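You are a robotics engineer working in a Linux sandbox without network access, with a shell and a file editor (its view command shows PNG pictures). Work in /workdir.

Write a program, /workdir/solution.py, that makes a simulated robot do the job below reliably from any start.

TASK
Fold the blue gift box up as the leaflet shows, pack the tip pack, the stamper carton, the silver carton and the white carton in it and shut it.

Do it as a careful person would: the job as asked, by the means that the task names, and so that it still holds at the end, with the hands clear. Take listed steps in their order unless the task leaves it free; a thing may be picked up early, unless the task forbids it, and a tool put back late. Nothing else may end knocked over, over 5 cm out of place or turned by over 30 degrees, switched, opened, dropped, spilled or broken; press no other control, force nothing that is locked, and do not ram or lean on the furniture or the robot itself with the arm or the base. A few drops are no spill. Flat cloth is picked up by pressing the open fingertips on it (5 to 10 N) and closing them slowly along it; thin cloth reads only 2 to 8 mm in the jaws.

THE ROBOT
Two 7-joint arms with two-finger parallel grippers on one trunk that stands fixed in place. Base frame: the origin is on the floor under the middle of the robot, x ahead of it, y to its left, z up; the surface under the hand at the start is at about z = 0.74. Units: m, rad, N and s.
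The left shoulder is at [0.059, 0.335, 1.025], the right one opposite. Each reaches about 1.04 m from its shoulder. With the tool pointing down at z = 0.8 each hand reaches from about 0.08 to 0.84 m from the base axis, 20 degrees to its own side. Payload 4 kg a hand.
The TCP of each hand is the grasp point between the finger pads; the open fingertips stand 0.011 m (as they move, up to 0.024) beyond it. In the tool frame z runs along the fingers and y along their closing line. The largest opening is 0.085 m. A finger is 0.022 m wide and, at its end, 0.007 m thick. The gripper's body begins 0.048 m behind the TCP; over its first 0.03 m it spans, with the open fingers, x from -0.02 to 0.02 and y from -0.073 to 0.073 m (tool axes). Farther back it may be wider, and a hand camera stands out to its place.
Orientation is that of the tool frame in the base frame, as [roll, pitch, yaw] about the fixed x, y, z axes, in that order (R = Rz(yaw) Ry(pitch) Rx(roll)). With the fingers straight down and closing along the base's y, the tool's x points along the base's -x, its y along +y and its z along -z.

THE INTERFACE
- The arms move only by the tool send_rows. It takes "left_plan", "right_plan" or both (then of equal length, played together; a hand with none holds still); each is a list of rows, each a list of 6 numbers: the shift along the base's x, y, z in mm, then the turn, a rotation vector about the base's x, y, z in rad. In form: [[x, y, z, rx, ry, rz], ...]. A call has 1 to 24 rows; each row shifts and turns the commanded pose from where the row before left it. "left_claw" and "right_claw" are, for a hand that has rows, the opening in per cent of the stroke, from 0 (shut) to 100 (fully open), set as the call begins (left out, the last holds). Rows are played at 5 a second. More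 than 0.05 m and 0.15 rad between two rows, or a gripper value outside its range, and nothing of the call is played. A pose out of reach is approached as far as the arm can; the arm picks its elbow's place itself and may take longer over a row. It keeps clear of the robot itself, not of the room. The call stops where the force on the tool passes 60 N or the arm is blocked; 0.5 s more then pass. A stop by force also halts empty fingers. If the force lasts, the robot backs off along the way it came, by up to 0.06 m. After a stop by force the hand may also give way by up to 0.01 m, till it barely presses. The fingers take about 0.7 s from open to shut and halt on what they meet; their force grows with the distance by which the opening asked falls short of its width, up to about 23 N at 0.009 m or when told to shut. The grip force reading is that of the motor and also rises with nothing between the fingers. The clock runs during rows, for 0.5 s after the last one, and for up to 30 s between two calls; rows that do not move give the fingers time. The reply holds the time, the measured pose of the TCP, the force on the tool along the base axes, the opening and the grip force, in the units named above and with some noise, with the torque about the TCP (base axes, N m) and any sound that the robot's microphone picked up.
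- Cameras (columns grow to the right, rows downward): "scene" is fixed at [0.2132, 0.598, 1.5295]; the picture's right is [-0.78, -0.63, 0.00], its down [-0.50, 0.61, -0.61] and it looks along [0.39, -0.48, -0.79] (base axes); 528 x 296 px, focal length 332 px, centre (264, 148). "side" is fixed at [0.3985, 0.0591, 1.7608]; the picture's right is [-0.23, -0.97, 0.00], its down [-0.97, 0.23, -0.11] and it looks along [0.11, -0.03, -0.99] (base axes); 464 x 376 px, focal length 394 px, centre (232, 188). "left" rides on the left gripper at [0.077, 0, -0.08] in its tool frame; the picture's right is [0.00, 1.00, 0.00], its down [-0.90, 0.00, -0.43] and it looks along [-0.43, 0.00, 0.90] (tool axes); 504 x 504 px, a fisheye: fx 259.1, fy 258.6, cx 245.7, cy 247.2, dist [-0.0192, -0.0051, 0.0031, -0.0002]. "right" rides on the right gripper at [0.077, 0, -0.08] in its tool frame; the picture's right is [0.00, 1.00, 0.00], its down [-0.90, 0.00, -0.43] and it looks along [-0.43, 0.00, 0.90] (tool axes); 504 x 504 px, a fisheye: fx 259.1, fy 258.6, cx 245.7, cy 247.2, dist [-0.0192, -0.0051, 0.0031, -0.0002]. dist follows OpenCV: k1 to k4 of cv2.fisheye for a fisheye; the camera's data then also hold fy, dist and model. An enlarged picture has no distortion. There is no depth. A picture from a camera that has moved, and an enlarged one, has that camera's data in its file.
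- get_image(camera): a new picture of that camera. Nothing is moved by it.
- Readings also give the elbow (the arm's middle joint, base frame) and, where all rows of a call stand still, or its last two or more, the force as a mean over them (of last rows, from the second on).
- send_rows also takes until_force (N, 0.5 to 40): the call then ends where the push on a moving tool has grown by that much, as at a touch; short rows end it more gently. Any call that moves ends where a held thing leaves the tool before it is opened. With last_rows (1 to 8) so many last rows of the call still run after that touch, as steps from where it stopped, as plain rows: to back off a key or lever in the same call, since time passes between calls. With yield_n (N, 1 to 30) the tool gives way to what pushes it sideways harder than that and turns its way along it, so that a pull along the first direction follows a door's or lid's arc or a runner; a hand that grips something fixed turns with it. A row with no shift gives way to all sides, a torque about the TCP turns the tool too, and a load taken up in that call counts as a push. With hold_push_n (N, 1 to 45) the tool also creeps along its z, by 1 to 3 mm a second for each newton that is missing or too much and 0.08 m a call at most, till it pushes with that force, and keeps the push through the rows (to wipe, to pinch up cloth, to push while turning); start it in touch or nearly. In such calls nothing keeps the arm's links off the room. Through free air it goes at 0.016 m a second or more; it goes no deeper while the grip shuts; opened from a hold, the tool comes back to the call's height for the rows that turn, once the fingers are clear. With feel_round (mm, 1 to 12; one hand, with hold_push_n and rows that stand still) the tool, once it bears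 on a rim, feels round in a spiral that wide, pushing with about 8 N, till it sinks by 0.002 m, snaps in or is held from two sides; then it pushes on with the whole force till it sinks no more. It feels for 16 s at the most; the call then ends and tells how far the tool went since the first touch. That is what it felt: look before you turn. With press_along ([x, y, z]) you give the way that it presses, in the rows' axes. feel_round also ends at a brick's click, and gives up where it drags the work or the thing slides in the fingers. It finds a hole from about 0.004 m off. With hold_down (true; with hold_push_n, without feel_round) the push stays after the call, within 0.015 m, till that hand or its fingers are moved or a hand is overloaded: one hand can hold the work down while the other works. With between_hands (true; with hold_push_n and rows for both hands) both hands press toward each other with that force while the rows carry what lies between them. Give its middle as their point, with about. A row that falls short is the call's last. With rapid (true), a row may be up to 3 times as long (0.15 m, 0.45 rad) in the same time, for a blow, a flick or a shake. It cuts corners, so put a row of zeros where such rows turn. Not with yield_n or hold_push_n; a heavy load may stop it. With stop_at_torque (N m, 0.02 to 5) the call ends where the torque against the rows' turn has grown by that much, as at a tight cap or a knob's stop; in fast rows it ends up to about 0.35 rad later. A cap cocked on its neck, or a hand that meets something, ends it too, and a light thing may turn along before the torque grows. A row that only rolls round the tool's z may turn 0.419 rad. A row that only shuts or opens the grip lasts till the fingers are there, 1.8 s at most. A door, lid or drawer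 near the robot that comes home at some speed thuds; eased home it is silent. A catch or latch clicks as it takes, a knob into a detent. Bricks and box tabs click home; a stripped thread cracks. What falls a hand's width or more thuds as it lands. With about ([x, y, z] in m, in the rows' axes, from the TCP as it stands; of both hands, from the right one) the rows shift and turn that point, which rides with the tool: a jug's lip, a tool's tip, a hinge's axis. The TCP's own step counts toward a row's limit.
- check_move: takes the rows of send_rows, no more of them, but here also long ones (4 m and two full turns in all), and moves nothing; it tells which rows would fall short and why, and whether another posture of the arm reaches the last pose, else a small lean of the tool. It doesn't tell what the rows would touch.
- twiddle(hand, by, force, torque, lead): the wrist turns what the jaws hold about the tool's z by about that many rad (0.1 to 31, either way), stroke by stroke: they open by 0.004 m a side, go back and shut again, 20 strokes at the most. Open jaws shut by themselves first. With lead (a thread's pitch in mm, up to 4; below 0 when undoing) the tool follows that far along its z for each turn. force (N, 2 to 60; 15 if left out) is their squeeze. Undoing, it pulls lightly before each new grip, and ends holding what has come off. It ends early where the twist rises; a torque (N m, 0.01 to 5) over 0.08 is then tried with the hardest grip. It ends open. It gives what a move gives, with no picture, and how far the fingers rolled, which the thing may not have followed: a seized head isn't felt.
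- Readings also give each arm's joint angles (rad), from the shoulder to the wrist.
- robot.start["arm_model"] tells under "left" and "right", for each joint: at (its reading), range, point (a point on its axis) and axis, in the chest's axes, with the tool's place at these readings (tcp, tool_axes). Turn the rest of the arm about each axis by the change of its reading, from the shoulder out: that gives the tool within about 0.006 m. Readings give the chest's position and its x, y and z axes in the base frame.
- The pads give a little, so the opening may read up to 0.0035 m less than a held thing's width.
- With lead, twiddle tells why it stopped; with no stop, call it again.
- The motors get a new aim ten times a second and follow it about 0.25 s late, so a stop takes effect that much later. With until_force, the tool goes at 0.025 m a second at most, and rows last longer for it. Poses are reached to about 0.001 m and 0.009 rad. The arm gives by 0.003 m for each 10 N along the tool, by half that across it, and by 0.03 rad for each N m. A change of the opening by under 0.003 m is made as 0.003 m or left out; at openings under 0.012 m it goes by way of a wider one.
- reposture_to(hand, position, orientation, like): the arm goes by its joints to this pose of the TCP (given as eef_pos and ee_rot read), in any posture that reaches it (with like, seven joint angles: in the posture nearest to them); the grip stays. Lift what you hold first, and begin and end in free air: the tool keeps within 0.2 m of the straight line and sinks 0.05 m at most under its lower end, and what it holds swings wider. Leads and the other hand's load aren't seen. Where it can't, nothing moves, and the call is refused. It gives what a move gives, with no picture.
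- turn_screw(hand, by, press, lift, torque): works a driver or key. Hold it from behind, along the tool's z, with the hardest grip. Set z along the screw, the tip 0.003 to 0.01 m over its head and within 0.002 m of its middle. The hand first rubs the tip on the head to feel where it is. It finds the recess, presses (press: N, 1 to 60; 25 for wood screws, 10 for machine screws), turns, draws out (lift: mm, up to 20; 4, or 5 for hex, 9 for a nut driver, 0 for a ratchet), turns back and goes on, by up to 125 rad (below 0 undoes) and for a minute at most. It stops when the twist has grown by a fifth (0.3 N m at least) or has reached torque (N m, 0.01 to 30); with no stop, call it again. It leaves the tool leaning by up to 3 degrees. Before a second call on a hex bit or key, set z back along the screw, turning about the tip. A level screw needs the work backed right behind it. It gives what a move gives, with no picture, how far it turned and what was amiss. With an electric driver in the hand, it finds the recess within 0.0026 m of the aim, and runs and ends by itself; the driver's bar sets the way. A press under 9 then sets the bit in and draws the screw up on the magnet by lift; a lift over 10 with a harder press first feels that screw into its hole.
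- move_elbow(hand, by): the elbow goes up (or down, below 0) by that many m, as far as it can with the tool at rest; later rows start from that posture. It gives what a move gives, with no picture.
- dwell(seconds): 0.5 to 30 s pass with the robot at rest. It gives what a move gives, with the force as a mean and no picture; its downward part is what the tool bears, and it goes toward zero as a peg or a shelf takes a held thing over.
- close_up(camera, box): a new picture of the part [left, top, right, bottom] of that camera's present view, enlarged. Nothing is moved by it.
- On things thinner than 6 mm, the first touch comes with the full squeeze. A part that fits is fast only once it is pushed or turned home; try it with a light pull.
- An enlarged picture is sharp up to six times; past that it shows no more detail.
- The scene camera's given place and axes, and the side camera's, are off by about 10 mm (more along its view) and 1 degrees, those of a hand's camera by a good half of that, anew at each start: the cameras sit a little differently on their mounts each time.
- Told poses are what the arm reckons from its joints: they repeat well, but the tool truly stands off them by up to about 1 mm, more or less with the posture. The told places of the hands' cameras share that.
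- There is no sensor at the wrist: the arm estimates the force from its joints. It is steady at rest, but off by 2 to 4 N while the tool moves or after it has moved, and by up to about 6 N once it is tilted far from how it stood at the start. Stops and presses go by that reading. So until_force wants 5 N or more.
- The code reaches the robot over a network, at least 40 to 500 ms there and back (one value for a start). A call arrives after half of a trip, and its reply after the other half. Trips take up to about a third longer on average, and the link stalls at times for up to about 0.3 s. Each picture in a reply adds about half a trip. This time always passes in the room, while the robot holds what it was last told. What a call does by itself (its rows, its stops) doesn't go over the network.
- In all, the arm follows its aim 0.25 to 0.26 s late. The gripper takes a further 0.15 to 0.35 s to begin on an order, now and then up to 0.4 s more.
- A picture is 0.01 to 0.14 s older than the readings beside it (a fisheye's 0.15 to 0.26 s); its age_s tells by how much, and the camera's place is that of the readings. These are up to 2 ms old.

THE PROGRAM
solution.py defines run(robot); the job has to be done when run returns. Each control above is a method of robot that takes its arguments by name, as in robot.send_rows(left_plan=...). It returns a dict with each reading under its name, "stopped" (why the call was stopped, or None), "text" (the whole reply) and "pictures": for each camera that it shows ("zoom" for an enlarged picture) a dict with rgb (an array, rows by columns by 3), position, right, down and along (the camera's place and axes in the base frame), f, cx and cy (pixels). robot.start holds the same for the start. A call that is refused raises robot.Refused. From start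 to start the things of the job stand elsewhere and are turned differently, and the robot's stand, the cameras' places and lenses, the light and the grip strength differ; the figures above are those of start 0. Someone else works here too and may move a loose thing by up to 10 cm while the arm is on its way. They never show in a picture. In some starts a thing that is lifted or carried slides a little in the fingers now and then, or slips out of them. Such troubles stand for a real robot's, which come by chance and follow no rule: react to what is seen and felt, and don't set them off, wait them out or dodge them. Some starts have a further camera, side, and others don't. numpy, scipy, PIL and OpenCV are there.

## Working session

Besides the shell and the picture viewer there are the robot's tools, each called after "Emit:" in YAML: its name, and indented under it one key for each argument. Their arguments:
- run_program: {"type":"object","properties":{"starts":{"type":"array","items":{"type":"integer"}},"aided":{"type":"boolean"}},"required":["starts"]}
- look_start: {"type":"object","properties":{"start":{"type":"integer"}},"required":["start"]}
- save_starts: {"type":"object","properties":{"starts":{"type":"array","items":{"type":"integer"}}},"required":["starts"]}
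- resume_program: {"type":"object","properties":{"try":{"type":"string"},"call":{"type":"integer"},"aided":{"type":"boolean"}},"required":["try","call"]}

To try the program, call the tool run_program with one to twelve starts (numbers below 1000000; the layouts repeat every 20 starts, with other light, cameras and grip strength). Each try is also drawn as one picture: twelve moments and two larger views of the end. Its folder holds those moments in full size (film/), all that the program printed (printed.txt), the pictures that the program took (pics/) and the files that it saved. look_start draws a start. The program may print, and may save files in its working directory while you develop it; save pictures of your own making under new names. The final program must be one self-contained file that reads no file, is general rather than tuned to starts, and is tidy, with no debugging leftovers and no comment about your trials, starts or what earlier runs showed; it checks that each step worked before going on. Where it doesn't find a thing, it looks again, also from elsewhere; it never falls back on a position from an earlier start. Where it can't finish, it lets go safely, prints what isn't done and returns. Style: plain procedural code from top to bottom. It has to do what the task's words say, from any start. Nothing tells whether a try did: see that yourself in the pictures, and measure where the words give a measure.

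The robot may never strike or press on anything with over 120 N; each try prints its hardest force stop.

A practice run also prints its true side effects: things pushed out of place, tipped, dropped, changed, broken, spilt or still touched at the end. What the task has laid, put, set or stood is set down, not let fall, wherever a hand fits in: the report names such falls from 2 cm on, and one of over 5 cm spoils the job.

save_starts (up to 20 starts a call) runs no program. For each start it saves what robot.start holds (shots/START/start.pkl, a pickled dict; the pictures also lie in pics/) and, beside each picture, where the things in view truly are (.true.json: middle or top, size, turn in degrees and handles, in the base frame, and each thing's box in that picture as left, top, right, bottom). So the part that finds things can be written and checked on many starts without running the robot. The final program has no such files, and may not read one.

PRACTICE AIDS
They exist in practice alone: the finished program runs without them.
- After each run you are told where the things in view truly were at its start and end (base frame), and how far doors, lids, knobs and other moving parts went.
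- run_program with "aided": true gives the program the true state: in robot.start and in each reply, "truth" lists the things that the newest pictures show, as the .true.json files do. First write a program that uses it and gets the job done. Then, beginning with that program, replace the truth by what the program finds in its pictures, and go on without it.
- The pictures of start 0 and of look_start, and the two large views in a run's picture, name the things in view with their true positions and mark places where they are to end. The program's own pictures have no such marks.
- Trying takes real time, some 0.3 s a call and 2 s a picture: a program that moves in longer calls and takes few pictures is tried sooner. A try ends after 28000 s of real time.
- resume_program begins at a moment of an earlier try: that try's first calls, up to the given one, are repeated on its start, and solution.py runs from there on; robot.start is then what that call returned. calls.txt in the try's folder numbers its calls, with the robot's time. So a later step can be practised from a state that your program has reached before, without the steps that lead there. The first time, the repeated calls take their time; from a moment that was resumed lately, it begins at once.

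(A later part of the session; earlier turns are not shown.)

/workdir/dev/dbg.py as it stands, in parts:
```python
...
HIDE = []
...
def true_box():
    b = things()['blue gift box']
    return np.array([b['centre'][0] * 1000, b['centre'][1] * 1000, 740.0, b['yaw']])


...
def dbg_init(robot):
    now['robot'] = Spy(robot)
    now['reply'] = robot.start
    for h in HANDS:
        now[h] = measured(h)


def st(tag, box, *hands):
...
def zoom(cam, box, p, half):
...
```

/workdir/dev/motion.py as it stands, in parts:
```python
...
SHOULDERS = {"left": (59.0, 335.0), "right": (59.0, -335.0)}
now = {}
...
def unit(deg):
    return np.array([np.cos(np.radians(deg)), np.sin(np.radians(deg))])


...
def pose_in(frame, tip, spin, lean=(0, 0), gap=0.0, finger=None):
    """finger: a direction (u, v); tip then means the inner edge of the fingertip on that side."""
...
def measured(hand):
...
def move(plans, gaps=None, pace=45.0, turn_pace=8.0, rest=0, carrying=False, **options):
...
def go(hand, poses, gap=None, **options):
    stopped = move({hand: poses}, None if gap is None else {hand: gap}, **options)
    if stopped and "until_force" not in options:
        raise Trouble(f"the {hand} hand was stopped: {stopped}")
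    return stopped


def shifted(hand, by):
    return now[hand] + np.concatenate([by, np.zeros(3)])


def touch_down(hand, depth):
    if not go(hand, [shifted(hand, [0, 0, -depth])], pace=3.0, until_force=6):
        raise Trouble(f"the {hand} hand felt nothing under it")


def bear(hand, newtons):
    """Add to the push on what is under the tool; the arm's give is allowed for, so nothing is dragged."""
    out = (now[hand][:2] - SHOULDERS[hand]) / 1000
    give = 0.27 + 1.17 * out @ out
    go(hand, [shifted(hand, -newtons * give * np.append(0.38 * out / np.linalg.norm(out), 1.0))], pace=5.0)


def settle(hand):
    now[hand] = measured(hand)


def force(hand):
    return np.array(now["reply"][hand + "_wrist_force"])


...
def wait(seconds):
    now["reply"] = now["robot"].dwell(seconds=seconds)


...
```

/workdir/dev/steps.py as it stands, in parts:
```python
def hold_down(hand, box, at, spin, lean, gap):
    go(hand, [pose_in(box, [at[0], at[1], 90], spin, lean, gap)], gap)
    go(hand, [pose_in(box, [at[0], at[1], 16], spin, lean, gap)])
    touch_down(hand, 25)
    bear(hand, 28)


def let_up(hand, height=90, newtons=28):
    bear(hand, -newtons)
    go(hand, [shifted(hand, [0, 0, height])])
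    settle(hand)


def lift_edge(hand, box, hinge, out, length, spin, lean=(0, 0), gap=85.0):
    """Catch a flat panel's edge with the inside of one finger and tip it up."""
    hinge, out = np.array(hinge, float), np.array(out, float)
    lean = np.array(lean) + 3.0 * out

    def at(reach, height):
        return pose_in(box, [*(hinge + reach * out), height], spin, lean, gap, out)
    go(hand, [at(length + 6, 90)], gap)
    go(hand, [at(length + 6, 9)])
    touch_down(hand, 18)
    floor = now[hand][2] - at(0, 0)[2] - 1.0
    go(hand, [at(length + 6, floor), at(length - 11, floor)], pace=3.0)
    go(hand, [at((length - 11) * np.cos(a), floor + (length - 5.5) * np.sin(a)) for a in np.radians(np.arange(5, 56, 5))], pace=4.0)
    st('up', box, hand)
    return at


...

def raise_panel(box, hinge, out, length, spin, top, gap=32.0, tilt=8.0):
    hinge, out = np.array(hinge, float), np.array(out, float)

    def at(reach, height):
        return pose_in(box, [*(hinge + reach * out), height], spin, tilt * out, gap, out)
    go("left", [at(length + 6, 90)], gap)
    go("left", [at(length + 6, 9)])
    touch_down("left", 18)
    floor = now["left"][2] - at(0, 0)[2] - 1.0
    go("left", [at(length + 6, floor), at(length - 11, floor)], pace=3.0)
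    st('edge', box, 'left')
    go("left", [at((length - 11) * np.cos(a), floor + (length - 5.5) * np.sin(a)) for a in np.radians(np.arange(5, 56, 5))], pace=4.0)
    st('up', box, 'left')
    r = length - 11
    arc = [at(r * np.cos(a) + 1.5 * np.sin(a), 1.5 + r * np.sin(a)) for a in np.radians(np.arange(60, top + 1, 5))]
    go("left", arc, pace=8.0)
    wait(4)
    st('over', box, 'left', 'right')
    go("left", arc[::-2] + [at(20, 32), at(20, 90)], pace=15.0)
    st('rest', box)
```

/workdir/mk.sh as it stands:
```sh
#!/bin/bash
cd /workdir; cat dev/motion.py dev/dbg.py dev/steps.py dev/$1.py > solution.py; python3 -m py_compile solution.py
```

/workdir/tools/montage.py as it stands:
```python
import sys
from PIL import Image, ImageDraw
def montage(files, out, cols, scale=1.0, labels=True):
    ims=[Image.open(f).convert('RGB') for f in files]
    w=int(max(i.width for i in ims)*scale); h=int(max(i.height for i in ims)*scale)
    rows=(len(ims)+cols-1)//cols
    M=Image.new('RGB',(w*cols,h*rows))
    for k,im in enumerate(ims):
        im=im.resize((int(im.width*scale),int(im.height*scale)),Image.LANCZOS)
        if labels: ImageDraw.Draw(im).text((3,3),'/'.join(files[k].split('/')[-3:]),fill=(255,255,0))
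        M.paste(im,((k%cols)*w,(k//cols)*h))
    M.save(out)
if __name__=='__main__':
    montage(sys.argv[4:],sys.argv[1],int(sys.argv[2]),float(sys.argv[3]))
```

Emit:
resume_program:
  try: "037_start1"
  call: 192
  aided: true

```text
start 1: the program ran to its end; ended at 438 s after 18 calls; force stops 0; side effects: gift box lid is still touched; picture: runs/038_start1/film.png
truly, at the start (base frame, m): blue gift box middle [0.504, 0.174, 0.741], turned -7.0 degrees; tip pack middle [0.504, -0.108, 0.756], turned 167.0 degrees; blue gift box inside top [0.504, 0.176, 0.743], turned -7.0 degrees; stamper carton middle [0.491, -0.18, 0.76], turned 170.0 degrees; silver carton middle [0.48, -0.247, 0.759], turned 168.0 degrees; white carton middle [0.469, -0.31, 0.759], turned 169.0 degrees; blue gift box back wall middle [0.514, 0.264, 0.741], turned to -0.0 degrees (shut 90.0, open 0.0); blue gift box left side middle [0.399, 0.186, 0.741], turned to -0.0 degrees (shut 90.0, open 0.0); blue gift box left back ear middle [0.409, 0.276, 0.741], turned to 0.0 degrees (shut 90.0, open 0.0); blue gift box right side middle [0.609, 0.162, 0.741], turned to -0.0 degrees (shut 90.0, open 0.0); blue gift box right back ear middle [0.619, 0.251, 0.741], turned to 0.0 degrees (shut 90.0, open 0.0); blue gift box front wall middle [0.493, 0.084, 0.741], turned to -0.0 degrees (shut 90.0, open 0.0); blue gift box lid middle [0.524, 0.349, 0.741], turned to -0.0 degrees (shut 90.0, open 0.0); blue gift box wall top middle [0.49, 0.057, 0.741], turned to -0.0 degrees (shut 90.0, open 0.0); blue gift box left front ear middle [0.388, 0.094, 0.741], turned to -0.0 degrees (shut 90.0, open 0.0); blue gift box left lid wing middle [0.43, 0.363, 0.741], turned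 to 0.0 degrees (shut 90.0, open 0.0)
truly, at the end (base frame, m): blue gift box middle [0.491, 0.038, 0.741], turned -7.0 degrees; tip pack middle [0.504, -0.108, 0.756], turned 167.0 degrees; blue gift box inside top [0.492, 0.04, 0.743], turned -7.0 degrees; stamper carton middle [0.491, -0.18, 0.76], turned 170.0 degrees; silver carton middle [0.48, -0.247, 0.759], turned 168.0 degrees; white carton middle [0.469, -0.31, 0.759], turned 169.0 degrees; blue gift box lid flap middle [0.504, 0.146, 0.908], turned to 79.7 degrees (shut 90.0, open 0.0); blue gift box lid middle [0.505, 0.148, 0.84], turned to 20.1 degrees (shut 90.0, open 0.0); blue gift box back wall middle [0.501, 0.118, 0.761], turned to 54.7 degrees (shut 90.0, open 0.0); blue gift box left back ear middle [0.444, 0.103, 0.766], turned to 99.9 degrees (shut 90.0, open 0.0); blue gift box right back ear middle [0.553, 0.095, 0.766], turned to 89.6 degrees (shut 90.0, open 0.0); blue gift box right lid wing middle [0.583, 0.122, 0.848], turned to 78.1 degrees (shut 90.0, open 0.0); blue gift box left lid wing middle [0.419, 0.143, 0.847], turned to 67.0 degrees (shut 90.0, open 0.0); blue gift box wall top middle [0.484, -0.025, 0.79], turned to 90.0 degrees (shut 90.0, open 0.0); blue gift box inner wall middle [0.484, -0.021, 0.766], turned to 89.1 degrees (shut 90.0, open 0.0); blue gift box right side middle [0.573, 0.028, 0.766], turned to 89.2 degrees (shut 90.0, open 0.0)
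truly, parts that move: blue gift box back wall turns from 90 (shut) to 0 (open) degrees: -0 at the start, -0.2 to 90.7 on the way, 54.7 at the end; blue gift box left side turns from 90 (shut) to 0 (open) degrees: -0 at the start, -0 to 89.3 on the way, 89.3 at the end; blue gift box left back ear turns from 90 (shut) to 0 (open) degrees: 0 at the start, 0 to 100.1 on the way, 99.9 at the end; blue gift box right side turns from 90 (shut) to 0 (open) degrees: -0 at the start, -0 to 89.3 on the way, 89.2 at the end; blue gift box right back ear turns from 90 (shut) to 0 (open) degrees: 0 at the start, 0 to 91.8 on the way, 89.6 at the end; blue gift box front wall turns from 90 (shut) to 0 (open) degrees: -0 at the start, -0 to 90.5 on the way, 89.4 at the end; blue gift box lid turns from 90 (shut) to 0 (open) degrees: -0 at the start, -0 to 41.5 on the way, 20.1 at the end; blue gift box wall top turns from 90 (shut) to 0 (open) degrees: -0 at the start, -0 to 90.2 on the way, 90 at the end
401s L25 l:[  0.3  45.  119.1] e[ 0.3 -0.1  0.4] F[ 0.8  0.8 -0.1] g0.0 | BW=91 LID=21 FLAP=79 lw=67 rw=78 box[0. 0. 4.] 0 t3
402s L45 l:[  0.3  21.3 106.3] e[0.2 0.7 1.2] F[1.9 3.8 2. ] g0.0 | lbe=100 rbe=92 BW=91 LID=42 FLAP=79 lw=67 rw=78 box[ 0. -1.  5.] 0 t3
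406s free l:[ -0.1  20.  104.8] e[-0.1 -0.5 -0.3] F[ 2.2 -0.2 -0.9] g0.0 | lbe=100 rbe=90 LID=19 FLAP=79 lw=67 rw=78 box[  -0. -114.    1.] 0 t0
408s L65 l:[-0.3  2.1 83.3] e[-0.3 -0.6  0.6] F[ 1.3  0.7 -0.7] g0.0 | lbe=100 rbe=90 BW=56 LID=20 FLAP=79 lw=67 rw=78 box[  -0. -120.    2.] 0 t0
411s tuck l:[-0.3  2.2 83.2] e[-0.3 -0.5  0.5] F[ 1.3  0.6 -0.7] g0.0 r:[  1.1 -62.4  68.9] e[ 1.4  0.3 -0.4] F[-2.6 -1.7 -0.1] g0.0 | lbe=100 rbe=90 BW=55 LID=20 FLAP=79 lw=67 rw=78 box[  -0. -121.    1.] 0 t0
413s L76 l:[ 0.1 -2.9 69.3] e[0.1 0.1 1. ] F[ 0.2 -1.4  0.1] g0.0 r:[  0.9 -63.2  59.9] e[ 1.1  0.6 -0.4] F[-1.7 -1.6 -0.4] g0.0 | lbe=100 rbe=90 BW=56 LID=20 FLAP=79 lw=67 rw=78 box[  -1. -123.    1.] 0 t0
416s off l:[ 0.2 -2.7 69.4] e[0.2 0.2 1.1] F[-0.  -1.4 -0.1] g0.0 | lbe=100 rbe=90 BW=55 LID=20 FLAP=79 lw=67 rw=78 box[  -1. -125.    1.] 0 t0
417s L90 l:[-0.2 -5.6 54.7] e[-0.2 -0.1  1.1] F[ 1.4 -0.5 -0.2] g0.0 | lbe=100 rbe=90 BW=54 LID=20 FLAP=84 lw=67 rw=78 box[  -1. -126.    1.] 0 t0
424s press l:[-0.1 -4.8 47.6] e[-0.1  0.7  2. ] F[1.4 0.6 2.7] g0.0 | lbe=100 rbe=90 BW=48 LID=27 FLAP=92 lw=67 rw=78 box[  -1. -127.    1.] 0 t0
427s up l:[ -0.3  -5.1 115.2] e[-0.3  0.3  1.6] F[ 0.7 -0.3  0.7] g0.0 | lbe=100 rbe=90 BW=55 LID=20 FLAP=80 lw=67 rw=78 box[  -1. -133.    1.] 0 t0
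438s rest l:[ -0.2  -5.1 114.9] e[-0.2  0.4  1.3] F[ 0.7 -0.3  0.4] g0.0 | lbe=100 rbe=90 BW=55 LID=20 FLAP=80 lw=67 rw=78 box[  -1. -135.    1.] 0 t0
438s rest | lbe=100 rbe=90 BW=55 LID=20 FLAP=80 lw=67 rw=78 box[  -1. -135.    1.] 0 t0
```

```bash
cd /workdir && sed -n 183,192p runs/037_start1/calls.txt
cat > dev/e15.py <<'EOF'


def run(robot):
    dbg_init(robot)
    HIDE.extend('LS RS lfe rfe FW WT IW lbe rbe'.split())
    now['right'][:3] -= [4.3, 2.6, 12.4]
    bear('right', -18)
    go('right', [shifted('right', [0, 0, 15])])
    zoom('side', np.array([501, 171, 740, -7.0]), [0, 30, 70], 160)
    box = true_box()
    hinge = np.array([66.6, 49.3])

    def behind(a, reach, lean, off=0.0):
        return pose_in(box, [0, *([66.6, 1.4] + reach * unit(a) + (12.5 + off) * unit(a - 90))], 90, (0, lean))

    def on_lid(a, reach=72, lean=15, into=0.0):
        return pose_in(box, [0, *(hinge + reach * unit(90 + a) + (1.4 - into + 11 * abs(np.cos(np.radians(a + lean)))) * unit(a))], 90, (0, lean))

    def tuck(v, z):
        return pose_in(box, [0, v - 10, z - 4.6], -90, (0, -25))
    go('right', [tuck(-62.5, 65)])
    touch_down('right', 20)
    bear('right', 14)
    st('hold', box, 'right')
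    go('left', [behind(a, np.interp(a, [50, 90], [160, 120]), np.interp(a, [40, 90], [40, 15])) for a in np.linspace(27, 90, 8)], pace=12.0)
    zoom('scene', box, [0, 30, 70], 160)
    for lo, hi in ((5, 45), (45, 63)):
        go('left', [on_lid(a) for a in np.linspace(lo, hi, 6)], pace=8.0)
        st(f'L{hi}', box, 'left', 'right')
    bear('right', -14)
    go('right', [tuck(-72, 62), tuck(-72, 78)], pace=6.0)
    st('free', box, 'left')
    zoom('scene', box, [0, -20, 60], 110)
    go('right', [tuck(-52, 78)], pace=5.0)
    st('tuck', box, 'left', 'right')
    move({'left': [on_lid(76)], 'right': [tuck(-54, 66)]}, pace=3.0)
    st('L76', box, 'left', 'right')
    zoom('scene', box, [0, -20, 60], 110)
    go('right', [tuck(-90, 80)], pace=10.0)
    st('off', box, 'left')
    go('left', [on_lid(90)], pace=3.0)
    st('L90', box, 'left')
    go('left', [on_lid(90, into=8)], pace=3.0)
    wait(4)
    st('press', box, 'left')
    go('left', [on_lid(90, into=-60)], pace=6.0)
    st('up', box, 'left')
    wait(10)
    zoom('scene', box, [0, 0, 40], 110)
    st('rest', box)
EOF
./mk.sh e15
```

```text
183 381.2 s send_rows
184 382.6 s send_rows
185 382.9 s get_image
186 386.7 s send_rows
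187 388.9 s send_rows
188 391.5 s send_rows
189 393.4 s send_rows
190 396.1 s send_rows
191 396.4 s close_up
192 398.0 s dwell
```

Emit:
resume_program:
  try: "037_start1"
  call: 187
  aided: true

```text
start 1: the program crashed; ended at 419 s after 20 calls; force stops 1, the hardest at 61 N; side effects: gift box lid is still touched; picture: runs/039_start1/film.png
truly, at the start (base frame, m): blue gift box middle [0.504, 0.174, 0.741], turned -7.0 degrees; tip pack middle [0.504, -0.108, 0.756], turned 167.0 degrees; blue gift box inside top [0.504, 0.176, 0.743], turned -7.0 degrees; stamper carton middle [0.491, -0.18, 0.76], turned 170.0 degrees; silver carton middle [0.48, -0.247, 0.759], turned 168.0 degrees; white carton middle [0.469, -0.31, 0.759], turned 169.0 degrees; blue gift box back wall middle [0.514, 0.264, 0.741], turned to -0.0 degrees (shut 90.0, open 0.0); blue gift box left side middle [0.399, 0.186, 0.741], turned to -0.0 degrees (shut 90.0, open 0.0); blue gift box left back ear middle [0.409, 0.276, 0.741], turned to 0.0 degrees (shut 90.0, open 0.0); blue gift box right side middle [0.609, 0.162, 0.741], turned to -0.0 degrees (shut 90.0, open 0.0); blue gift box right back ear middle [0.619, 0.251, 0.741], turned to 0.0 degrees (shut 90.0, open 0.0); blue gift box front wall middle [0.493, 0.084, 0.741], turned to -0.0 degrees (shut 90.0, open 0.0); blue gift box lid middle [0.524, 0.349, 0.741], turned to -0.0 degrees (shut 90.0, open 0.0); blue gift box wall top middle [0.49, 0.057, 0.741], turned to -0.0 degrees (shut 90.0, open 0.0); blue gift box left front ear middle [0.388, 0.094, 0.741], turned to -0.0 degrees (shut 90.0, open 0.0); blue gift box left lid wing middle [0.43, 0.363, 0.741], turned to 0.0 degrees (shut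 90.0, open 0.0)
truly, at the end (base frame, m): blue gift box middle [0.504, 0.108, 0.742], turned -10.0 degrees; tip pack middle [0.504, -0.108, 0.756], turned 167.0 degrees; stamper carton middle [0.491, -0.18, 0.76], turned 170.0 degrees; silver carton middle [0.48, -0.247, 0.759], turned 168.0 degrees; white carton middle [0.469, -0.31, 0.759], turned 169.0 degrees; blue gift box lid middle [0.514, 0.165, 0.848], turned to 28.1 degrees (shut 90.0, open 0.0); blue gift box wall top middle [0.493, 0.045, 0.79], turned to 81.3 degrees (shut 90.0, open 0.0); blue gift box inner wall middle [0.494, 0.049, 0.767], turned to 97.8 degrees (shut 90.0, open 0.0); blue gift box front wall middle [0.493, 0.042, 0.766], turned to 89.5 degrees (shut 90.0, open 0.0); blue gift box lid flap middle [0.508, 0.128, 0.904], turned to 79.7 degrees (shut 90.0, open 0.0); blue gift box right front ear middle [0.546, 0.037, 0.766], turned to 89.9 degrees (shut 90.0, open 0.0); blue gift box right lid wing middle [0.592, 0.134, 0.845], turned to 74.1 degrees (shut 90.0, open 0.0); blue gift box back wall middle [0.516, 0.178, 0.765], turned to 79.0 degrees (shut 90.0, open 0.0); blue gift box left lid wing middle [0.427, 0.163, 0.846], turned to 62.5 degrees (shut 90.0, open 0.0); blue gift box right back ear middle [0.569, 0.161, 0.766], turned to 90.1 degrees (shut 90.0, open 0.0); blue gift box left back ear middle [0.459, 0.174, 0.766], turned to 101.8 degrees (shut 90.0, open 0.0)
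truly, parts that move: blue gift box back wall turns from 90 (shut) to 0 (open) degrees: -0 at the start, -0.2 to 91.6 on the way, 79 at the end; blue gift box left side turns from 90 (shut) to 0 (open) degrees: -0 at the start, -0 to 89.3 on the way, 89.3 at the end; blue gift box left back ear turns from 90 (shut) to 0 (open) degrees: 0 at the start, 0 to 117.5 on the way, 101.8 at the end; blue gift box right side turns from 90 (shut) to 0 (open) degrees: -0 at the start, -0 to 89.3 on the way, 89.2 at the end; blue gift box right back ear turns from 90 (shut) to 0 (open) degrees: 0 at the start, 0 to 91.3 on the way, 90.1 at the end; blue gift box front wall turns from 90 (shut) to 0 (open) degrees: -0 at the start, -0 to 90.6 on the way, 89.5 at the end; blue gift box lid turns from 90 (shut) to 0 (open) degrees: -0 at the start, -0 to 41.6 on the way, 28.1 at the end; blue gift box wall top turns from 90 (shut) to 0 (open) degrees: -0 at the start, -0 to 90.2 on the way, 81.3 at the end
397s hold r:[  1.  -73.1  47.5] e[3.5 2.3 9.2] F[-2.3 -0.4 11.3] g0.0 | FLAP=80 lw=67 rw=78 box[0. 0. 2.] 0 t1
405s L45 l:[  0.3  22.  106. ] e[0.4 1.4 0.9] F[0.4 4.  3.3] g0.0 r:[  1.  -75.3  47. ] e[3.5 0.2 8.7] F[-2.4 -3.7 11.6] g0.0 | BW=91 LID=42 FLAP=79 lw=67 rw=78 box[0. 0. 6.] 0 t4
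407s L63 l:[  5.9  20.  100. ] e[ 5.4 15.6 14.8] F[-0.5 23.8 27.3] g0.0 r:[  2.3 -79.4  47.3] e[ 4.8 -3.8  9.1] F[ -3.1 -11.1  13.8] g0.0 | BW=91 LID=42 FLAP=79 lw=66 rw=78 box[ 5. -7.  1.] -3 t0
410s free l:[ 6.   9.1 99.6] e[ 5.6  5.1 14.3] F[ 1.2  8.3 25.2] g0.0 | BW=92 LID=41 FLAP=79 lw=65 rw=76 box[  4. -19.   1.] -3 t0
412s tuck l:[ 6.   9.  99.6] e[ 5.6  5.  14.3] F[ 1.2  8.1 25.6] g0.0 r:[  0.2 -64.7  71.5] e[ 0.5 -2.3 -1.7] F[-4.  -4.6 -1. ] g0.0 | BW=91 LID=41 FLAP=82 lw=64 rw=76 box[  4. -19.   1.] -3 t0
415s L76 l:[ 7.3  8.8 97.5] e[ 6.7 12.  29.1] F[-7.  17.9 52.2] g0.0 r:[  1.5 -64.7  62.5] e[ 1.8 -0.4  1.2] F[-2.5 -1.5  0.5] g0.0 | BW=92 LID=42 FLAP=80 lw=63 rw=75 box[  4. -20.   1.] -3 t0
418s off l:[ 7.8  8.1 96.7] e[ 7.2 11.3 28.3] F[-5.1 17.2 51.1] g0.0 | BW=92 LID=42 FLAP=80 lw=63 rw=74 box[  6. -20.   1.] -3 t0
   >> stops so far: 1, the hardest at 61 N
   >> stopped in row 3 (left hand): the force on the tool passed its limit at 61 N (the readings are from after the stop); the commanded pose is now the measured one
Traceback (most recent call last):
  File "solution.py", line 342, in run
    go('left', [on_lid(90)], pace=3.0)
    ~~^^^^^^^^^^^^^^^^^^^^^^^^^^^^^^^^
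  File "solution.py", line 112, in go
    raise Trouble(f"the {hand} hand was stopped: {stopped}")
<run_path>.Trouble: the left hand was stopped: stopped in row 3 (left hand): the force on the tool passed its limit at 61 N (the readings are from after the stop); the commanded pose is now the measured one
```

```bash
cd /workdir && python3 tools/montage.py view/m.png 2 1.2 $(ls runs/039_start1/pics/*zoom.png | tail -2)
```

```text
(no output)
```

View /workdir/view/m.png

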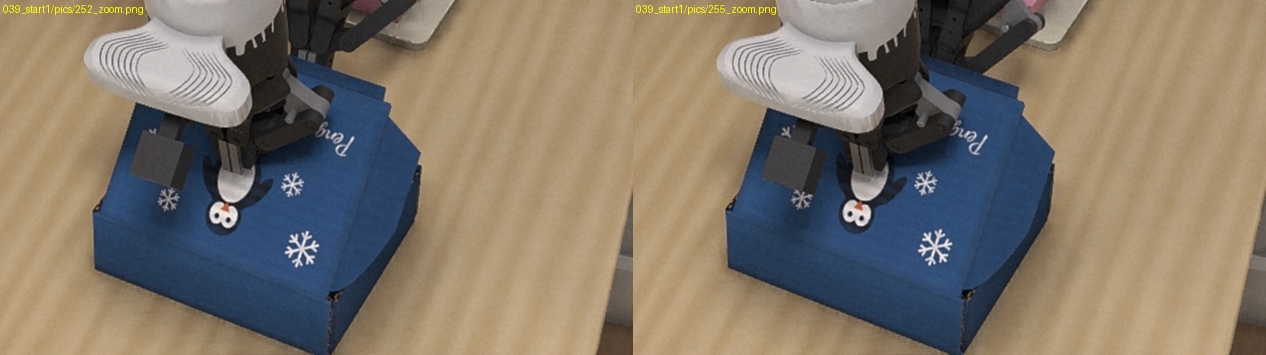

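```bash
cd /workdir
python3 - <<'EOF'
s=open('dev/steps.py').read()
s=s[:s.index("def raise_panel")]+'''def beside(box, hinge, out, spin, reach, height):
    """Pose of the outer finger's inner edge, so far out from a crease and so high."""
    out = np.array(out, float)
    return pose_in(box, [*(hinge + reach * out), height], spin, 8.0 * out, 32.0, out)


def tip_up(hand, box, hinge, out, spin, length):
    at = lambda reach, height: beside(box, hinge, out, spin, reach, height)
    go(hand, [at(length + 6, 90)], 32)
    go(hand, [at(length + 6, 9)])
    touch_down(hand, 18)
    floor = now[hand][2] - at(0, 0)[2] - 1.0
    go(hand, [at(length + 6, floor), at(length - 11, floor)], pace=3.0)
    st('edge', box, hand)
    go(hand, [at((length - 11) * np.cos(a), floor + (length - 5.5) * np.sin(a)) for a in np.radians(np.arange(5, 56, 5))], pace=4.0)
    st('up', box, hand)


def fold_over(hand, box, hinge, out, spin, r, top, seconds=4):
    at = lambda reach, height: beside(box, hinge, out, spin, reach, height)
    arc = [at(r * np.cos(a) + 1.5 * np.sin(a), 1.5 + r * np.sin(a) - 1.5 * np.cos(a)) for a in np.radians(np.linspace(60, top, 16))]
    go(hand, arc, 32, pace=8.0)
    wait(seconds)
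    st('over', box, hand)
    go(hand, arc[::-2] + [at(20, 32), at(20, 90)], pace=15.0)
    st('rest', box)
'''
open('dev/steps.py','w').write(s)
EOF
cat > dev/e12.py <<'EOF'


def run(robot):
    dbg_init(robot)
    HIDE.extend('LS RS lfe rfe FW WT IW lbe rbe'.split())
    zoom('side', np.array([501, 171, 740, -7.0]), [0, 120, 20], 170)
    box = true_box()
    move({'left': [pose_in(box, [0, 280, 120], 0)], 'right': [pose_in(box, [0, 20, 120], -90, (0, -20))]})
    hold_down('right', box, (0, 20), -90, (0, -20), 40)
    st('hold', box, 'right')
    tip_up('left', box, (0, 237.8), (0, 1), 0, 39)

    def held(a, flap, reach=17):
        return pose_in(box, [0, *([66.6, 1.4] + 171.2 * unit(a) + reach * unit(a + flap))], 0, (0, 90 - a - flap), 0)
    go('left', [held(0, 70)], 0, pace=6.0, rest=4)
    st('pinch', box, 'left')
    way = [held(a, 70 - a * 0.6) for a in range(0, 91, 10)]
    go('left', way, pace=15.0)
    wait(3)
    st('carry', box, 'left', 'right')
    go('left', way[::-1], pace=15.0)
    st('flat', box, 'left', 'right')
    let_up('right')
    hold_down('right', box, (0, 142), -90, (0, -30), 40)
    st('hold', box, 'right')
    fold_over('left', box, (0, 237.8), (0, 1), 0, 28, 112, 2)
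    go('left', [pose_in(box, [-60, 220, 100], 90)])
    for su in (-1, 1):
        tip_up('left', box, (77 * su, 192), (su, 0), 90, 39)
        fold_over('left', box, (77 * su, 192), (su, 0), 90, 28, 160)
    go('left', [pose_in(box, [0, 300, 150], 90, (0, 40))], 0)
    bear('right', -28)
    go('right', [pose_in(box, [0, 130, 40], -90, (0, -30), 40), pose_in(box, [0, 60, 120], -90, (0, -30), 40)], pace=10.0)
    zoom('scene', box, [0, 150, 20], 150)
    wait(0.5)
    st('end', box)
EOF
./mk.sh e12
```

```text
(no output)
```

Emit:
resume_program:
  try: "032_start1"
  call: 134
  aided: true

```text
start 1: the program ran to its end; ended at 386 s after 48 calls; force stops 0; side effects: none; picture: runs/040_start1/film.png
truly, at the start (base frame, m): blue gift box middle [0.504, 0.174, 0.741], turned -7.0 degrees; tip pack middle [0.504, -0.108, 0.756], turned 167.0 degrees; blue gift box inside top [0.504, 0.176, 0.743], turned -7.0 degrees; stamper carton middle [0.491, -0.18, 0.76], turned 170.0 degrees; silver carton middle [0.48, -0.247, 0.759], turned 168.0 degrees; white carton middle [0.469, -0.31, 0.759], turned 169.0 degrees; blue gift box back wall middle [0.514, 0.264, 0.741], turned to -0.0 degrees (shut 90.0, open 0.0); blue gift box left side middle [0.399, 0.186, 0.741], turned to -0.0 degrees (shut 90.0, open 0.0); blue gift box left back ear middle [0.409, 0.276, 0.741], turned to 0.0 degrees (shut 90.0, open 0.0); blue gift box right side middle [0.609, 0.162, 0.741], turned to -0.0 degrees (shut 90.0, open 0.0); blue gift box right back ear middle [0.619, 0.251, 0.741], turned to 0.0 degrees (shut 90.0, open 0.0); blue gift box front wall middle [0.493, 0.084, 0.741], turned to -0.0 degrees (shut 90.0, open 0.0); blue gift box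 lid middle [0.524, 0.349, 0.741], turned to -0.0 degrees (shut 90.0, open 0.0); blue gift box wall top middle [0.49, 0.057, 0.741], turned to -0.0 degrees (shut 90.0, open 0.0); blue gift box left front ear middle [0.388, 0.094, 0.741], turned to -0.0 degrees (shut 90.0, open 0.0); blue gift box left lid wing middle [0.43, 0.363, 0.741], turned to 0.0 degrees (shut 90.0, open 0.0)
truly, at the end (base frame, m): blue gift box middle [0.497, 0.132, 0.742], turned -9.0 degrees; tip pack middle [0.504, -0.108, 0.756], turned 167.0 degrees; blue gift box inside top [0.497, 0.134, 0.743], turned -9.0 degrees; stamper carton middle [0.491, -0.18, 0.76], turned 170.0 degrees; silver carton middle [0.48, -0.247, 0.759], turned 168.0 degrees; white carton middle [0.469, -0.31, 0.759], turned 169.0 degrees; blue gift box right back ear middle [0.562, 0.191, 0.766], turned to 79.5 degrees (shut 90.0, open 0.0); blue gift box left back ear middle [0.453, 0.203, 0.766], turned to 91.4 degrees (shut 90.0, open 0.0); blue gift box back wall middle [0.512, 0.222, 0.742], turned to -0.0 degrees (shut 90.0, open 0.0); blue gift box lid middle [0.526, 0.306, 0.741], turned to 0.0 degrees (shut 90.0, open 0.0); blue gift box right side middle [0.577, 0.119, 0.766], turned to 89.3 degrees (shut 90.0, open 0.0); blue gift box left side middle [0.416, 0.146, 0.766], turned to 89.3 degrees (shut 90.0, open 0.0); blue gift box lid flap middle [0.539, 0.386, 0.742], turned to 1.2 degrees (shut 90.0, open 0.0); blue gift box wall top middle [0.486, 0.07, 0.79], turned to 90.2 degrees (shut 90.0, open 0.0); blue gift box right lid wing middle [0.62, 0.294, 0.742], turned to 0.1 degrees (shut 90.0, open 0.0); blue gift box inner wall middle [0.487, 0.074, 0.766], turned to 89.0 degrees (shut 90.0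, open 0.0)
truly, parts that move: blue gift box back wall turns from 90 (shut) to 0 (open) degrees: -0 at the start, -0.1 to 3.6 on the way, -0 at the end; blue gift box left side turns from 90 (shut) to 0 (open) degrees: -0 at the start, -0 to 89.5 on the way, 89.3 at the end; blue gift box left back ear turns from 90 (shut) to 0 (open) degrees: 0 at the start, 0 to 100.1 on the way, 91.4 at the end; blue gift box right side turns from 90 (shut) to 0 (open) degrees: -0 at the start, -0 to 89.5 on the way, 89.3 at the end; blue gift box right back ear turns from 90 (shut) to 0 (open) degrees: 0 at the start, 0 to 87.2 on the way, 79.5 at the end; blue gift box front wall turns from 90 (shut) to 0 (open) degrees: -0 at the start, -0 to 89.4 on the way, 89.4 at the end; blue gift box lid turns from 90 (shut) to 0 (open) degrees: -0 at the start, -0.2 to 4.2 on the way, 0 at the end; blue gift box wall top turns from 90 (shut) to 0 (open) degrees: -0 at the start, -0 to 90.4 on the way, 90.2 at the end
289s hold r:[-0.1 20.2  6.4] e[ 4.6  7.  21.9] F[-2.8  0.7 24.7] g42.0 |  box[-0.  1.  1.] 0 t0
296s edge l:[  0.1 252.8   3. ] e[0.  2.8 1. ] F[2.6 4.2 0.8] g32.9 |  box[-1. -8.  1.] 0 t0
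298s up l:[ -0.1 240.7  28.9] e[-0.1  2.6 -0.5] F[1.5 3.  0.2] g32.9 | BW=4 LID=4 FLAP=1 box[ -2. -18.   1.] 0 t0
300s pinch l:[ -0.2 243.5  17.6] e[-0.3 -0.1  0.2] F[2.  0.3 1.1] g0.0 | FLAP=1 box[ -3. -33.   1.] 0 t0
309s carry l:[  0.3  61.5 188.3] e[ 0.3 -0.2 -0.5] F[ 1.7 -0.7 -0.7] g0.0 r:[ 0.  20.3  7.4] e[ 4.7  6.9 23.2] F[-2.6 -0.8  2.9] g39.2 |  box[ -3. -33.   1.] 0 t0
314s flat l:[ -0.3 243.   17.2] e[-0.3 -0.5 -0.2] F[ 2.5 -0.4  0.1] g0.0 r:[ 0.  20.3  7.4] e[ 4.7  6.9 23.2] F[-2.5 -0.7  3.1] g39.2 | FLAP=1 box[ -3. -33.   1.] 0 t0
325s hold r:[ -0.3 141.6   8.2] e[ 4.6  8.3 26.6] F[-1.8 -1.1 24. ] g40.9 | FLAP=1 box[ -3. -32.   1.] 0 t0
330s over l:[ -0.4 212.5  30.6] e[-0.4 -0.3  0.4] F[ 1.7  0.  -0.4] g31.8 | FLAP=1 box[ -3. -32.   1.] 0 t0
332s rest | FLAP=1 box[ -3. -32.   1.] 0 t0
342s edge l:[-91.9 191.6   2.9] e[-2.6 -0.3  0.8] F[-3.2  1.9  4.2] g32.9 | FLAP=1 box[ -1. -34.   2.] -2 t0
345s up l:[-76.5 191.   29.6] e[ 0.7 -1.   0.2] F[ 2.4 -0.3 -2.3] g31.8 | FLAP=1 lw=1 box[  0. -35.   2.] -3 t0
352s over l:[-34.7 190.7  14.6] e[ 0.6 -1.3 -0.1] F[ 0.5 -0.5 -1.2] g31.8 | FLAP=1 lw=1 box[  0. -35.   2.] -3 t0
354s rest | FLAP=1 lw=1 box[  0. -35.   2.] -3 t0
363s edge l:[ 92.2 191.8   2.7] e[ 2.8 -0.2  1.1] F[5.1 0.6 1.9] g32.5 | FLAP=1 lw=1 box[ -3. -37.   2.] -2 t0
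365s up l:[ 78.2 191.9  28.4] e[ 1.  -0.  -0.6] F[ 1.2 -0.3 -2.8] g31.8 | FLAP=1 lw=1 box[ -3. -38.   1.] -2 t0
372s over l:[ 35.9 192.2  14.8] e[0.5 0.2 0.1] F[ 2.2 -2.  -0.5] g31.8 | FLAP=1 lw=1 box[ -3. -38.   1.] -2 t0
375s rest | FLAP=1 lw=1 box[ -3. -38.   2.] -2 t0
386s end | FLAP=1 box[ -3. -38.   2.] -2 t0
```

```bash
cd /workdir
python3 - <<'EOF'
s=open('dev/motion.py').read()
a=s.index("def bear("); b=s.index("def settle(")
s=s[:a]+'''def give(hand):
    """How far the hand must be sent to press one newton straight down, given the arm's springiness."""
    out = (now[hand][:2] - SHOULDERS[hand]) / 1000
    return -(0.27 + 1.17 * out @ out) * np.append(0.38 * out / np.linalg.norm(out), 1.0)


def bear(hand, newtons):
    way = give(hand)
    go(hand, [shifted(hand, (newtons - 10) * way)], pace=5.0, rest=1)
    go(hand, [now[hand]], rest=5, hold_push_n=newtons, hold_down=True, press_along=(way / np.linalg.norm(way)).tolist())


def let_up(hand, height):
    rest = measured(hand)
    now[hand] = rest + np.append(force(hand)[2] * give(hand), np.zeros(3))
    go(hand, [rest], pace=5.0)
    settle(hand)
    go(hand, [shifted(hand, [0, 0, height])])


'''+s[b:]
open('dev/motion.py','w').write(s)
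s=open('dev/steps.py').read()
a=s.index("def let_up("); b=s.index("def lift_edge(")
s=s[:a]+s[b:]
s=s.replace("bear(hand, 28)","bear(hand, 35)")
open('dev/steps.py','w').write(s)
s=open('dev/e12.py').read()
s=s.replace("let_up('right')","let_up('right', 90); st('let', box, 'right')").replace("bear('right', -28)","let_up('right', 5)")
open('dev/e12.py','w').write(s)
EOF
./mk.sh e12
```

```text
(no output)
```

Emit:
resume_program:
  try: "032_start1"
  call: 134
  aided: true

```text
start 1: the program crashed; ended at 334 s after 26 calls; force stops 0; side effects: gift box lid is still touched; picture: runs/041_start1/film.png
truly, at the start (base frame, m): blue gift box middle [0.504, 0.174, 0.741], turned -7.0 degrees; tip pack middle [0.504, -0.108, 0.756], turned 167.0 degrees; blue gift box inside top [0.504, 0.176, 0.743], turned -7.0 degrees; stamper carton middle [0.491, -0.18, 0.76], turned 170.0 degrees; silver carton middle [0.48, -0.247, 0.759], turned 168.0 degrees; white carton middle [0.469, -0.31, 0.759], turned 169.0 degrees; blue gift box back wall middle [0.514, 0.264, 0.741], turned to -0.0 degrees (shut 90.0, open 0.0); blue gift box left side middle [0.399, 0.186, 0.741], turned to -0.0 degrees (shut 90.0, open 0.0); blue gift box left back ear middle [0.409, 0.276, 0.741], turned to 0.0 degrees (shut 90.0, open 0.0); blue gift box right side middle [0.609, 0.162, 0.741], turned to -0.0 degrees (shut 90.0, open 0.0); blue gift box right back ear middle [0.619, 0.251, 0.741], turned to 0.0 degrees (shut 90.0, open 0.0); blue gift box front wall middle [0.493, 0.084, 0.741], turned to -0.0 degrees (shut 90.0, open 0.0); blue gift box lid middle [0.524, 0.349, 0.741], turned to -0.0 degrees (shut 90.0, open 0.0); blue gift box wall top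 middle [0.49, 0.057, 0.741], turned to -0.0 degrees (shut 90.0, open 0.0); blue gift box left front ear middle [0.388, 0.094, 0.741], turned to -0.0 degrees (shut 90.0, open 0.0); blue gift box left lid wing middle [0.43, 0.363, 0.741], turned to 0.0 degrees (shut 90.0, open 0.0)
truly, at the end (base frame, m): blue gift box middle [0.506, 0.169, 0.742], turned -7.0 degrees; tip pack middle [0.504, -0.108, 0.756], turned 167.0 degrees; blue gift box inside top [0.506, 0.171, 0.743], turned -7.0 degrees; stamper carton middle [0.491, -0.18, 0.76], turned 170.0 degrees; silver carton middle [0.48, -0.247, 0.759], turned 168.0 degrees; white carton middle [0.469, -0.31, 0.759], turned 169.0 degrees; blue gift box lid flap middle [0.537, 0.421, 0.753], turned to 36.5 degrees (shut 90.0, open 0.0); blue gift box back wall middle [0.517, 0.26, 0.741], turned to -0.0 degrees (shut 90.0, open 0.0); blue gift box lid middle [0.527, 0.344, 0.741], turned to 0.0 degrees (shut 90.0, open 0.0); blue gift box right back ear middle [0.568, 0.227, 0.766], turned to 87.2 degrees (shut 90.0, open 0.0); blue gift box left back ear middle [0.458, 0.234, 0.766], turned to 100.1 degrees (shut 90.0, open 0.0); blue gift box left lid wing middle [0.433, 0.359, 0.742], turned to 0.4 degrees (shut 90.0, open 0.0); blue gift box right lid wing middle [0.622, 0.336, 0.742], turned to 0.4 degrees (shut 90.0, open 0.0); blue gift box left side middle [0.424, 0.179, 0.766], turned to 89.4 degrees (shut 90.0, open 0.0); blue gift box right side middle [0.587, 0.16, 0.766], turned to 89.4 degrees (shut 90.0, open 0.0); blue gift box inner wall middle [0.498, 0.11, 0.766], turned to 88.9 degrees (shut 90.0, open 0.0)
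truly, parts that move: blue gift box back wall turns from 90 (shut) to 0 (open) degrees: -0 at the start, -0.1 to 0.2 on the way, -0 at the end; blue gift box left side turns from 90 (shut) to 0 (open) degrees: -0 at the start, -0 to 89.5 on the way, 89.4 at the end; blue gift box left back ear turns from 90 (shut) to 0 (open) degrees: 0 at the start, 0 to 100.1 on the way, 100.1 at the end; blue gift box right side turns from 90 (shut) to 0 (open) degrees: -0 at the start, -0 to 89.5 on the way, 89.4 at the end; blue gift box right back ear turns from 90 (shut) to 0 (open) degrees: 0 at the start, 0 to 87.2 on the way, 87.2 at the end; blue gift box front wall turns from 90 (shut) to 0 (open) degrees: -0 at the start, -0 to 89.4 on the way, 89.4 at the end; blue gift box lid turns from 90 (shut) to 0 (open) degrees: -0 at the start, -0.1 to 0.1 on the way, 0 at the end; blue gift box wall top turns from 90 (shut) to 0 (open) degrees: -0 at the start, -0 to 90.4 on the way, 90.3 at the end
292s hold r:[-0.9 20.5  6.1] e[ 3.   6.3 18.9] F[-3.  -1.5 38.2] g43.0 |  box[-0.  1.  1.] 0 t0
298s edge l:[  0.3 260.    2.8] e[0.2 9.6 0.7] F[ 1.9 12.6  1.4] g34.3 |  box[0. 0. 1.] 0 t0
301s up l:[  0.5 245.5  33.2] e[0.4 7.  3.7] F[0.4 9.6 4.8] g33.9 | FLAP=50 box[0. 0. 1.] 0 t0
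304s pinch l:[  0.9 263.5  28.8] e[ 0.6 19.2 11.7] F[-1.7 21.9 17.2] g0.7 | FLAP=45 box[ 0. -1.  1.] 0 t0
313s carry l:[ -0.4  61.5 189.3] e[-0.5 -0.4  0.4] F[ 3.   0.4 -0.4] g0.0 r:[-0.7 18.9  6.4] e[ 3.2  4.9 19.2] F[-3.9 -2.8 38.6] g43.0 |  box[ 0. -1.  1.] 0 t0
318s flat l:[  0.1 243.9  17.9] e[0.2 0.2 0.5] F[ 3.7 -0.  -1.3] g0.0 r:[-0.7 18.9  6.4] e[ 3.2  4.9 19.2] F[-3.6 -2.6 38.6] g43.0 | FLAP=37 box[ 0. -1.  1.] 0 t0
323s let r:[-0.9 19.2 96.7] e[-0.6 -0.9 -1. ] F[-1.6 -2.3 -0.9] g39.9 | FLAP=37 box[ 0. -1.  1.] 0 t0
   >> stops so far: 1
   >> stopped in row 6 (right hand): the arm was blocked; the commanded pose is now the measured one
Traceback (most recent call last):
  File "solution.py", line 338, in run
    hold_down('right', box, (0, 142), -90, (0, -30), 40)
    ~~~~~~~~~^^^^^^^^^^^^^^^^^^^^^^^^^^^^^^^^^^^^^^^^^^^
  File "solution.py", line 242, in hold_down
    bear(hand, 35)
    ~~~~^^^^^^^^^^
  File "solution.py", line 134, in bear
    go(hand, [now[hand]], rest=5, hold_push_n=newtons, hold_down=True, press_along=(way / np.linalg.norm(way)).tolist())
    ~~^^^^^^^^^^^^^^^^^^^^^^^^^^^^^^^^^^^^^^^^^^^^^^^^^^^^^^^^^^^^^^^^^^^^^^^^^^^^^^^^^^^^^^^^^^^^^^^^^^^^^^^^^^^^^^^^^^
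  File "solution.py", line 112, in go
    raise Trouble(f"the {hand} hand was stopped: {stopped}")
<run_path>.Trouble: the right hand was stopped: stopped in row 6 (right hand): the arm was blocked; the commanded pose is now the measured one
```

```bash
cd /workdir
python3 - <<'EOF'
s=open('dev/motion.py').read()
s=s.replace("""    way = give(hand)
""","""    way = give(hand)
    newtons = min(newtons, 25.0 / np.linalg.norm(way))
""")
open('dev/motion.py','w').write(s)
s=open('dev/steps.py').read()
s=s.replace('''def beside(box, hinge, out, spin, reach, height):''','''def beside(box, hinge, out, spin, reach, height, gap=32.0):''').replace("spin, 8.0 * out, 32.0, out)","spin, 8.0 * out, gap, out)")
s+='''

def take_panel(hand, box, hinge, out, spin, r, depth):
    go(hand, [beside(box, hinge, out, spin, reach, height) for reach, height in ((0.5 * r, 0.95 * r), (0.2 * r + 1.5, r), (0.14 * depth + 1.5, depth))], pace=6.0)
    go(hand, [beside(box, hinge, out, spin, 0.14 * depth + 1.5, depth, 3.0)], 0, pace=4.0, rest=2)
    st('pinch', box, hand)
'''
open('dev/steps.py','w').write(s)
s=open('dev/e12.py').read()
s=s.replace("""    go('left', [held(0, 70)], 0, pace=6.0, rest=4)
    st('pinch', box, 'left')
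""","""    take_panel('left', box, (0, 237.8), (0, 1), 0, 28, 18)
""").replace("held(a, 70 - a * 0.6)","held(a, 82 - a * 0.7)")
s=s.replace("    fold_over('left', box, (0, 237.8), (0, 1), 0, 28, 112, 2)","    go('left', [beside(box, (0, 237.8), (0, 1), 0, 8, 24)], 32, pace=4.0, rest=1)\n    fold_over('left', box, (0, 237.8), (0, 1), 0, 28, 112, 2)")
open('dev/e12.py','w').write(s)
EOF
./mk.sh e12
```

```text
(no output)
```

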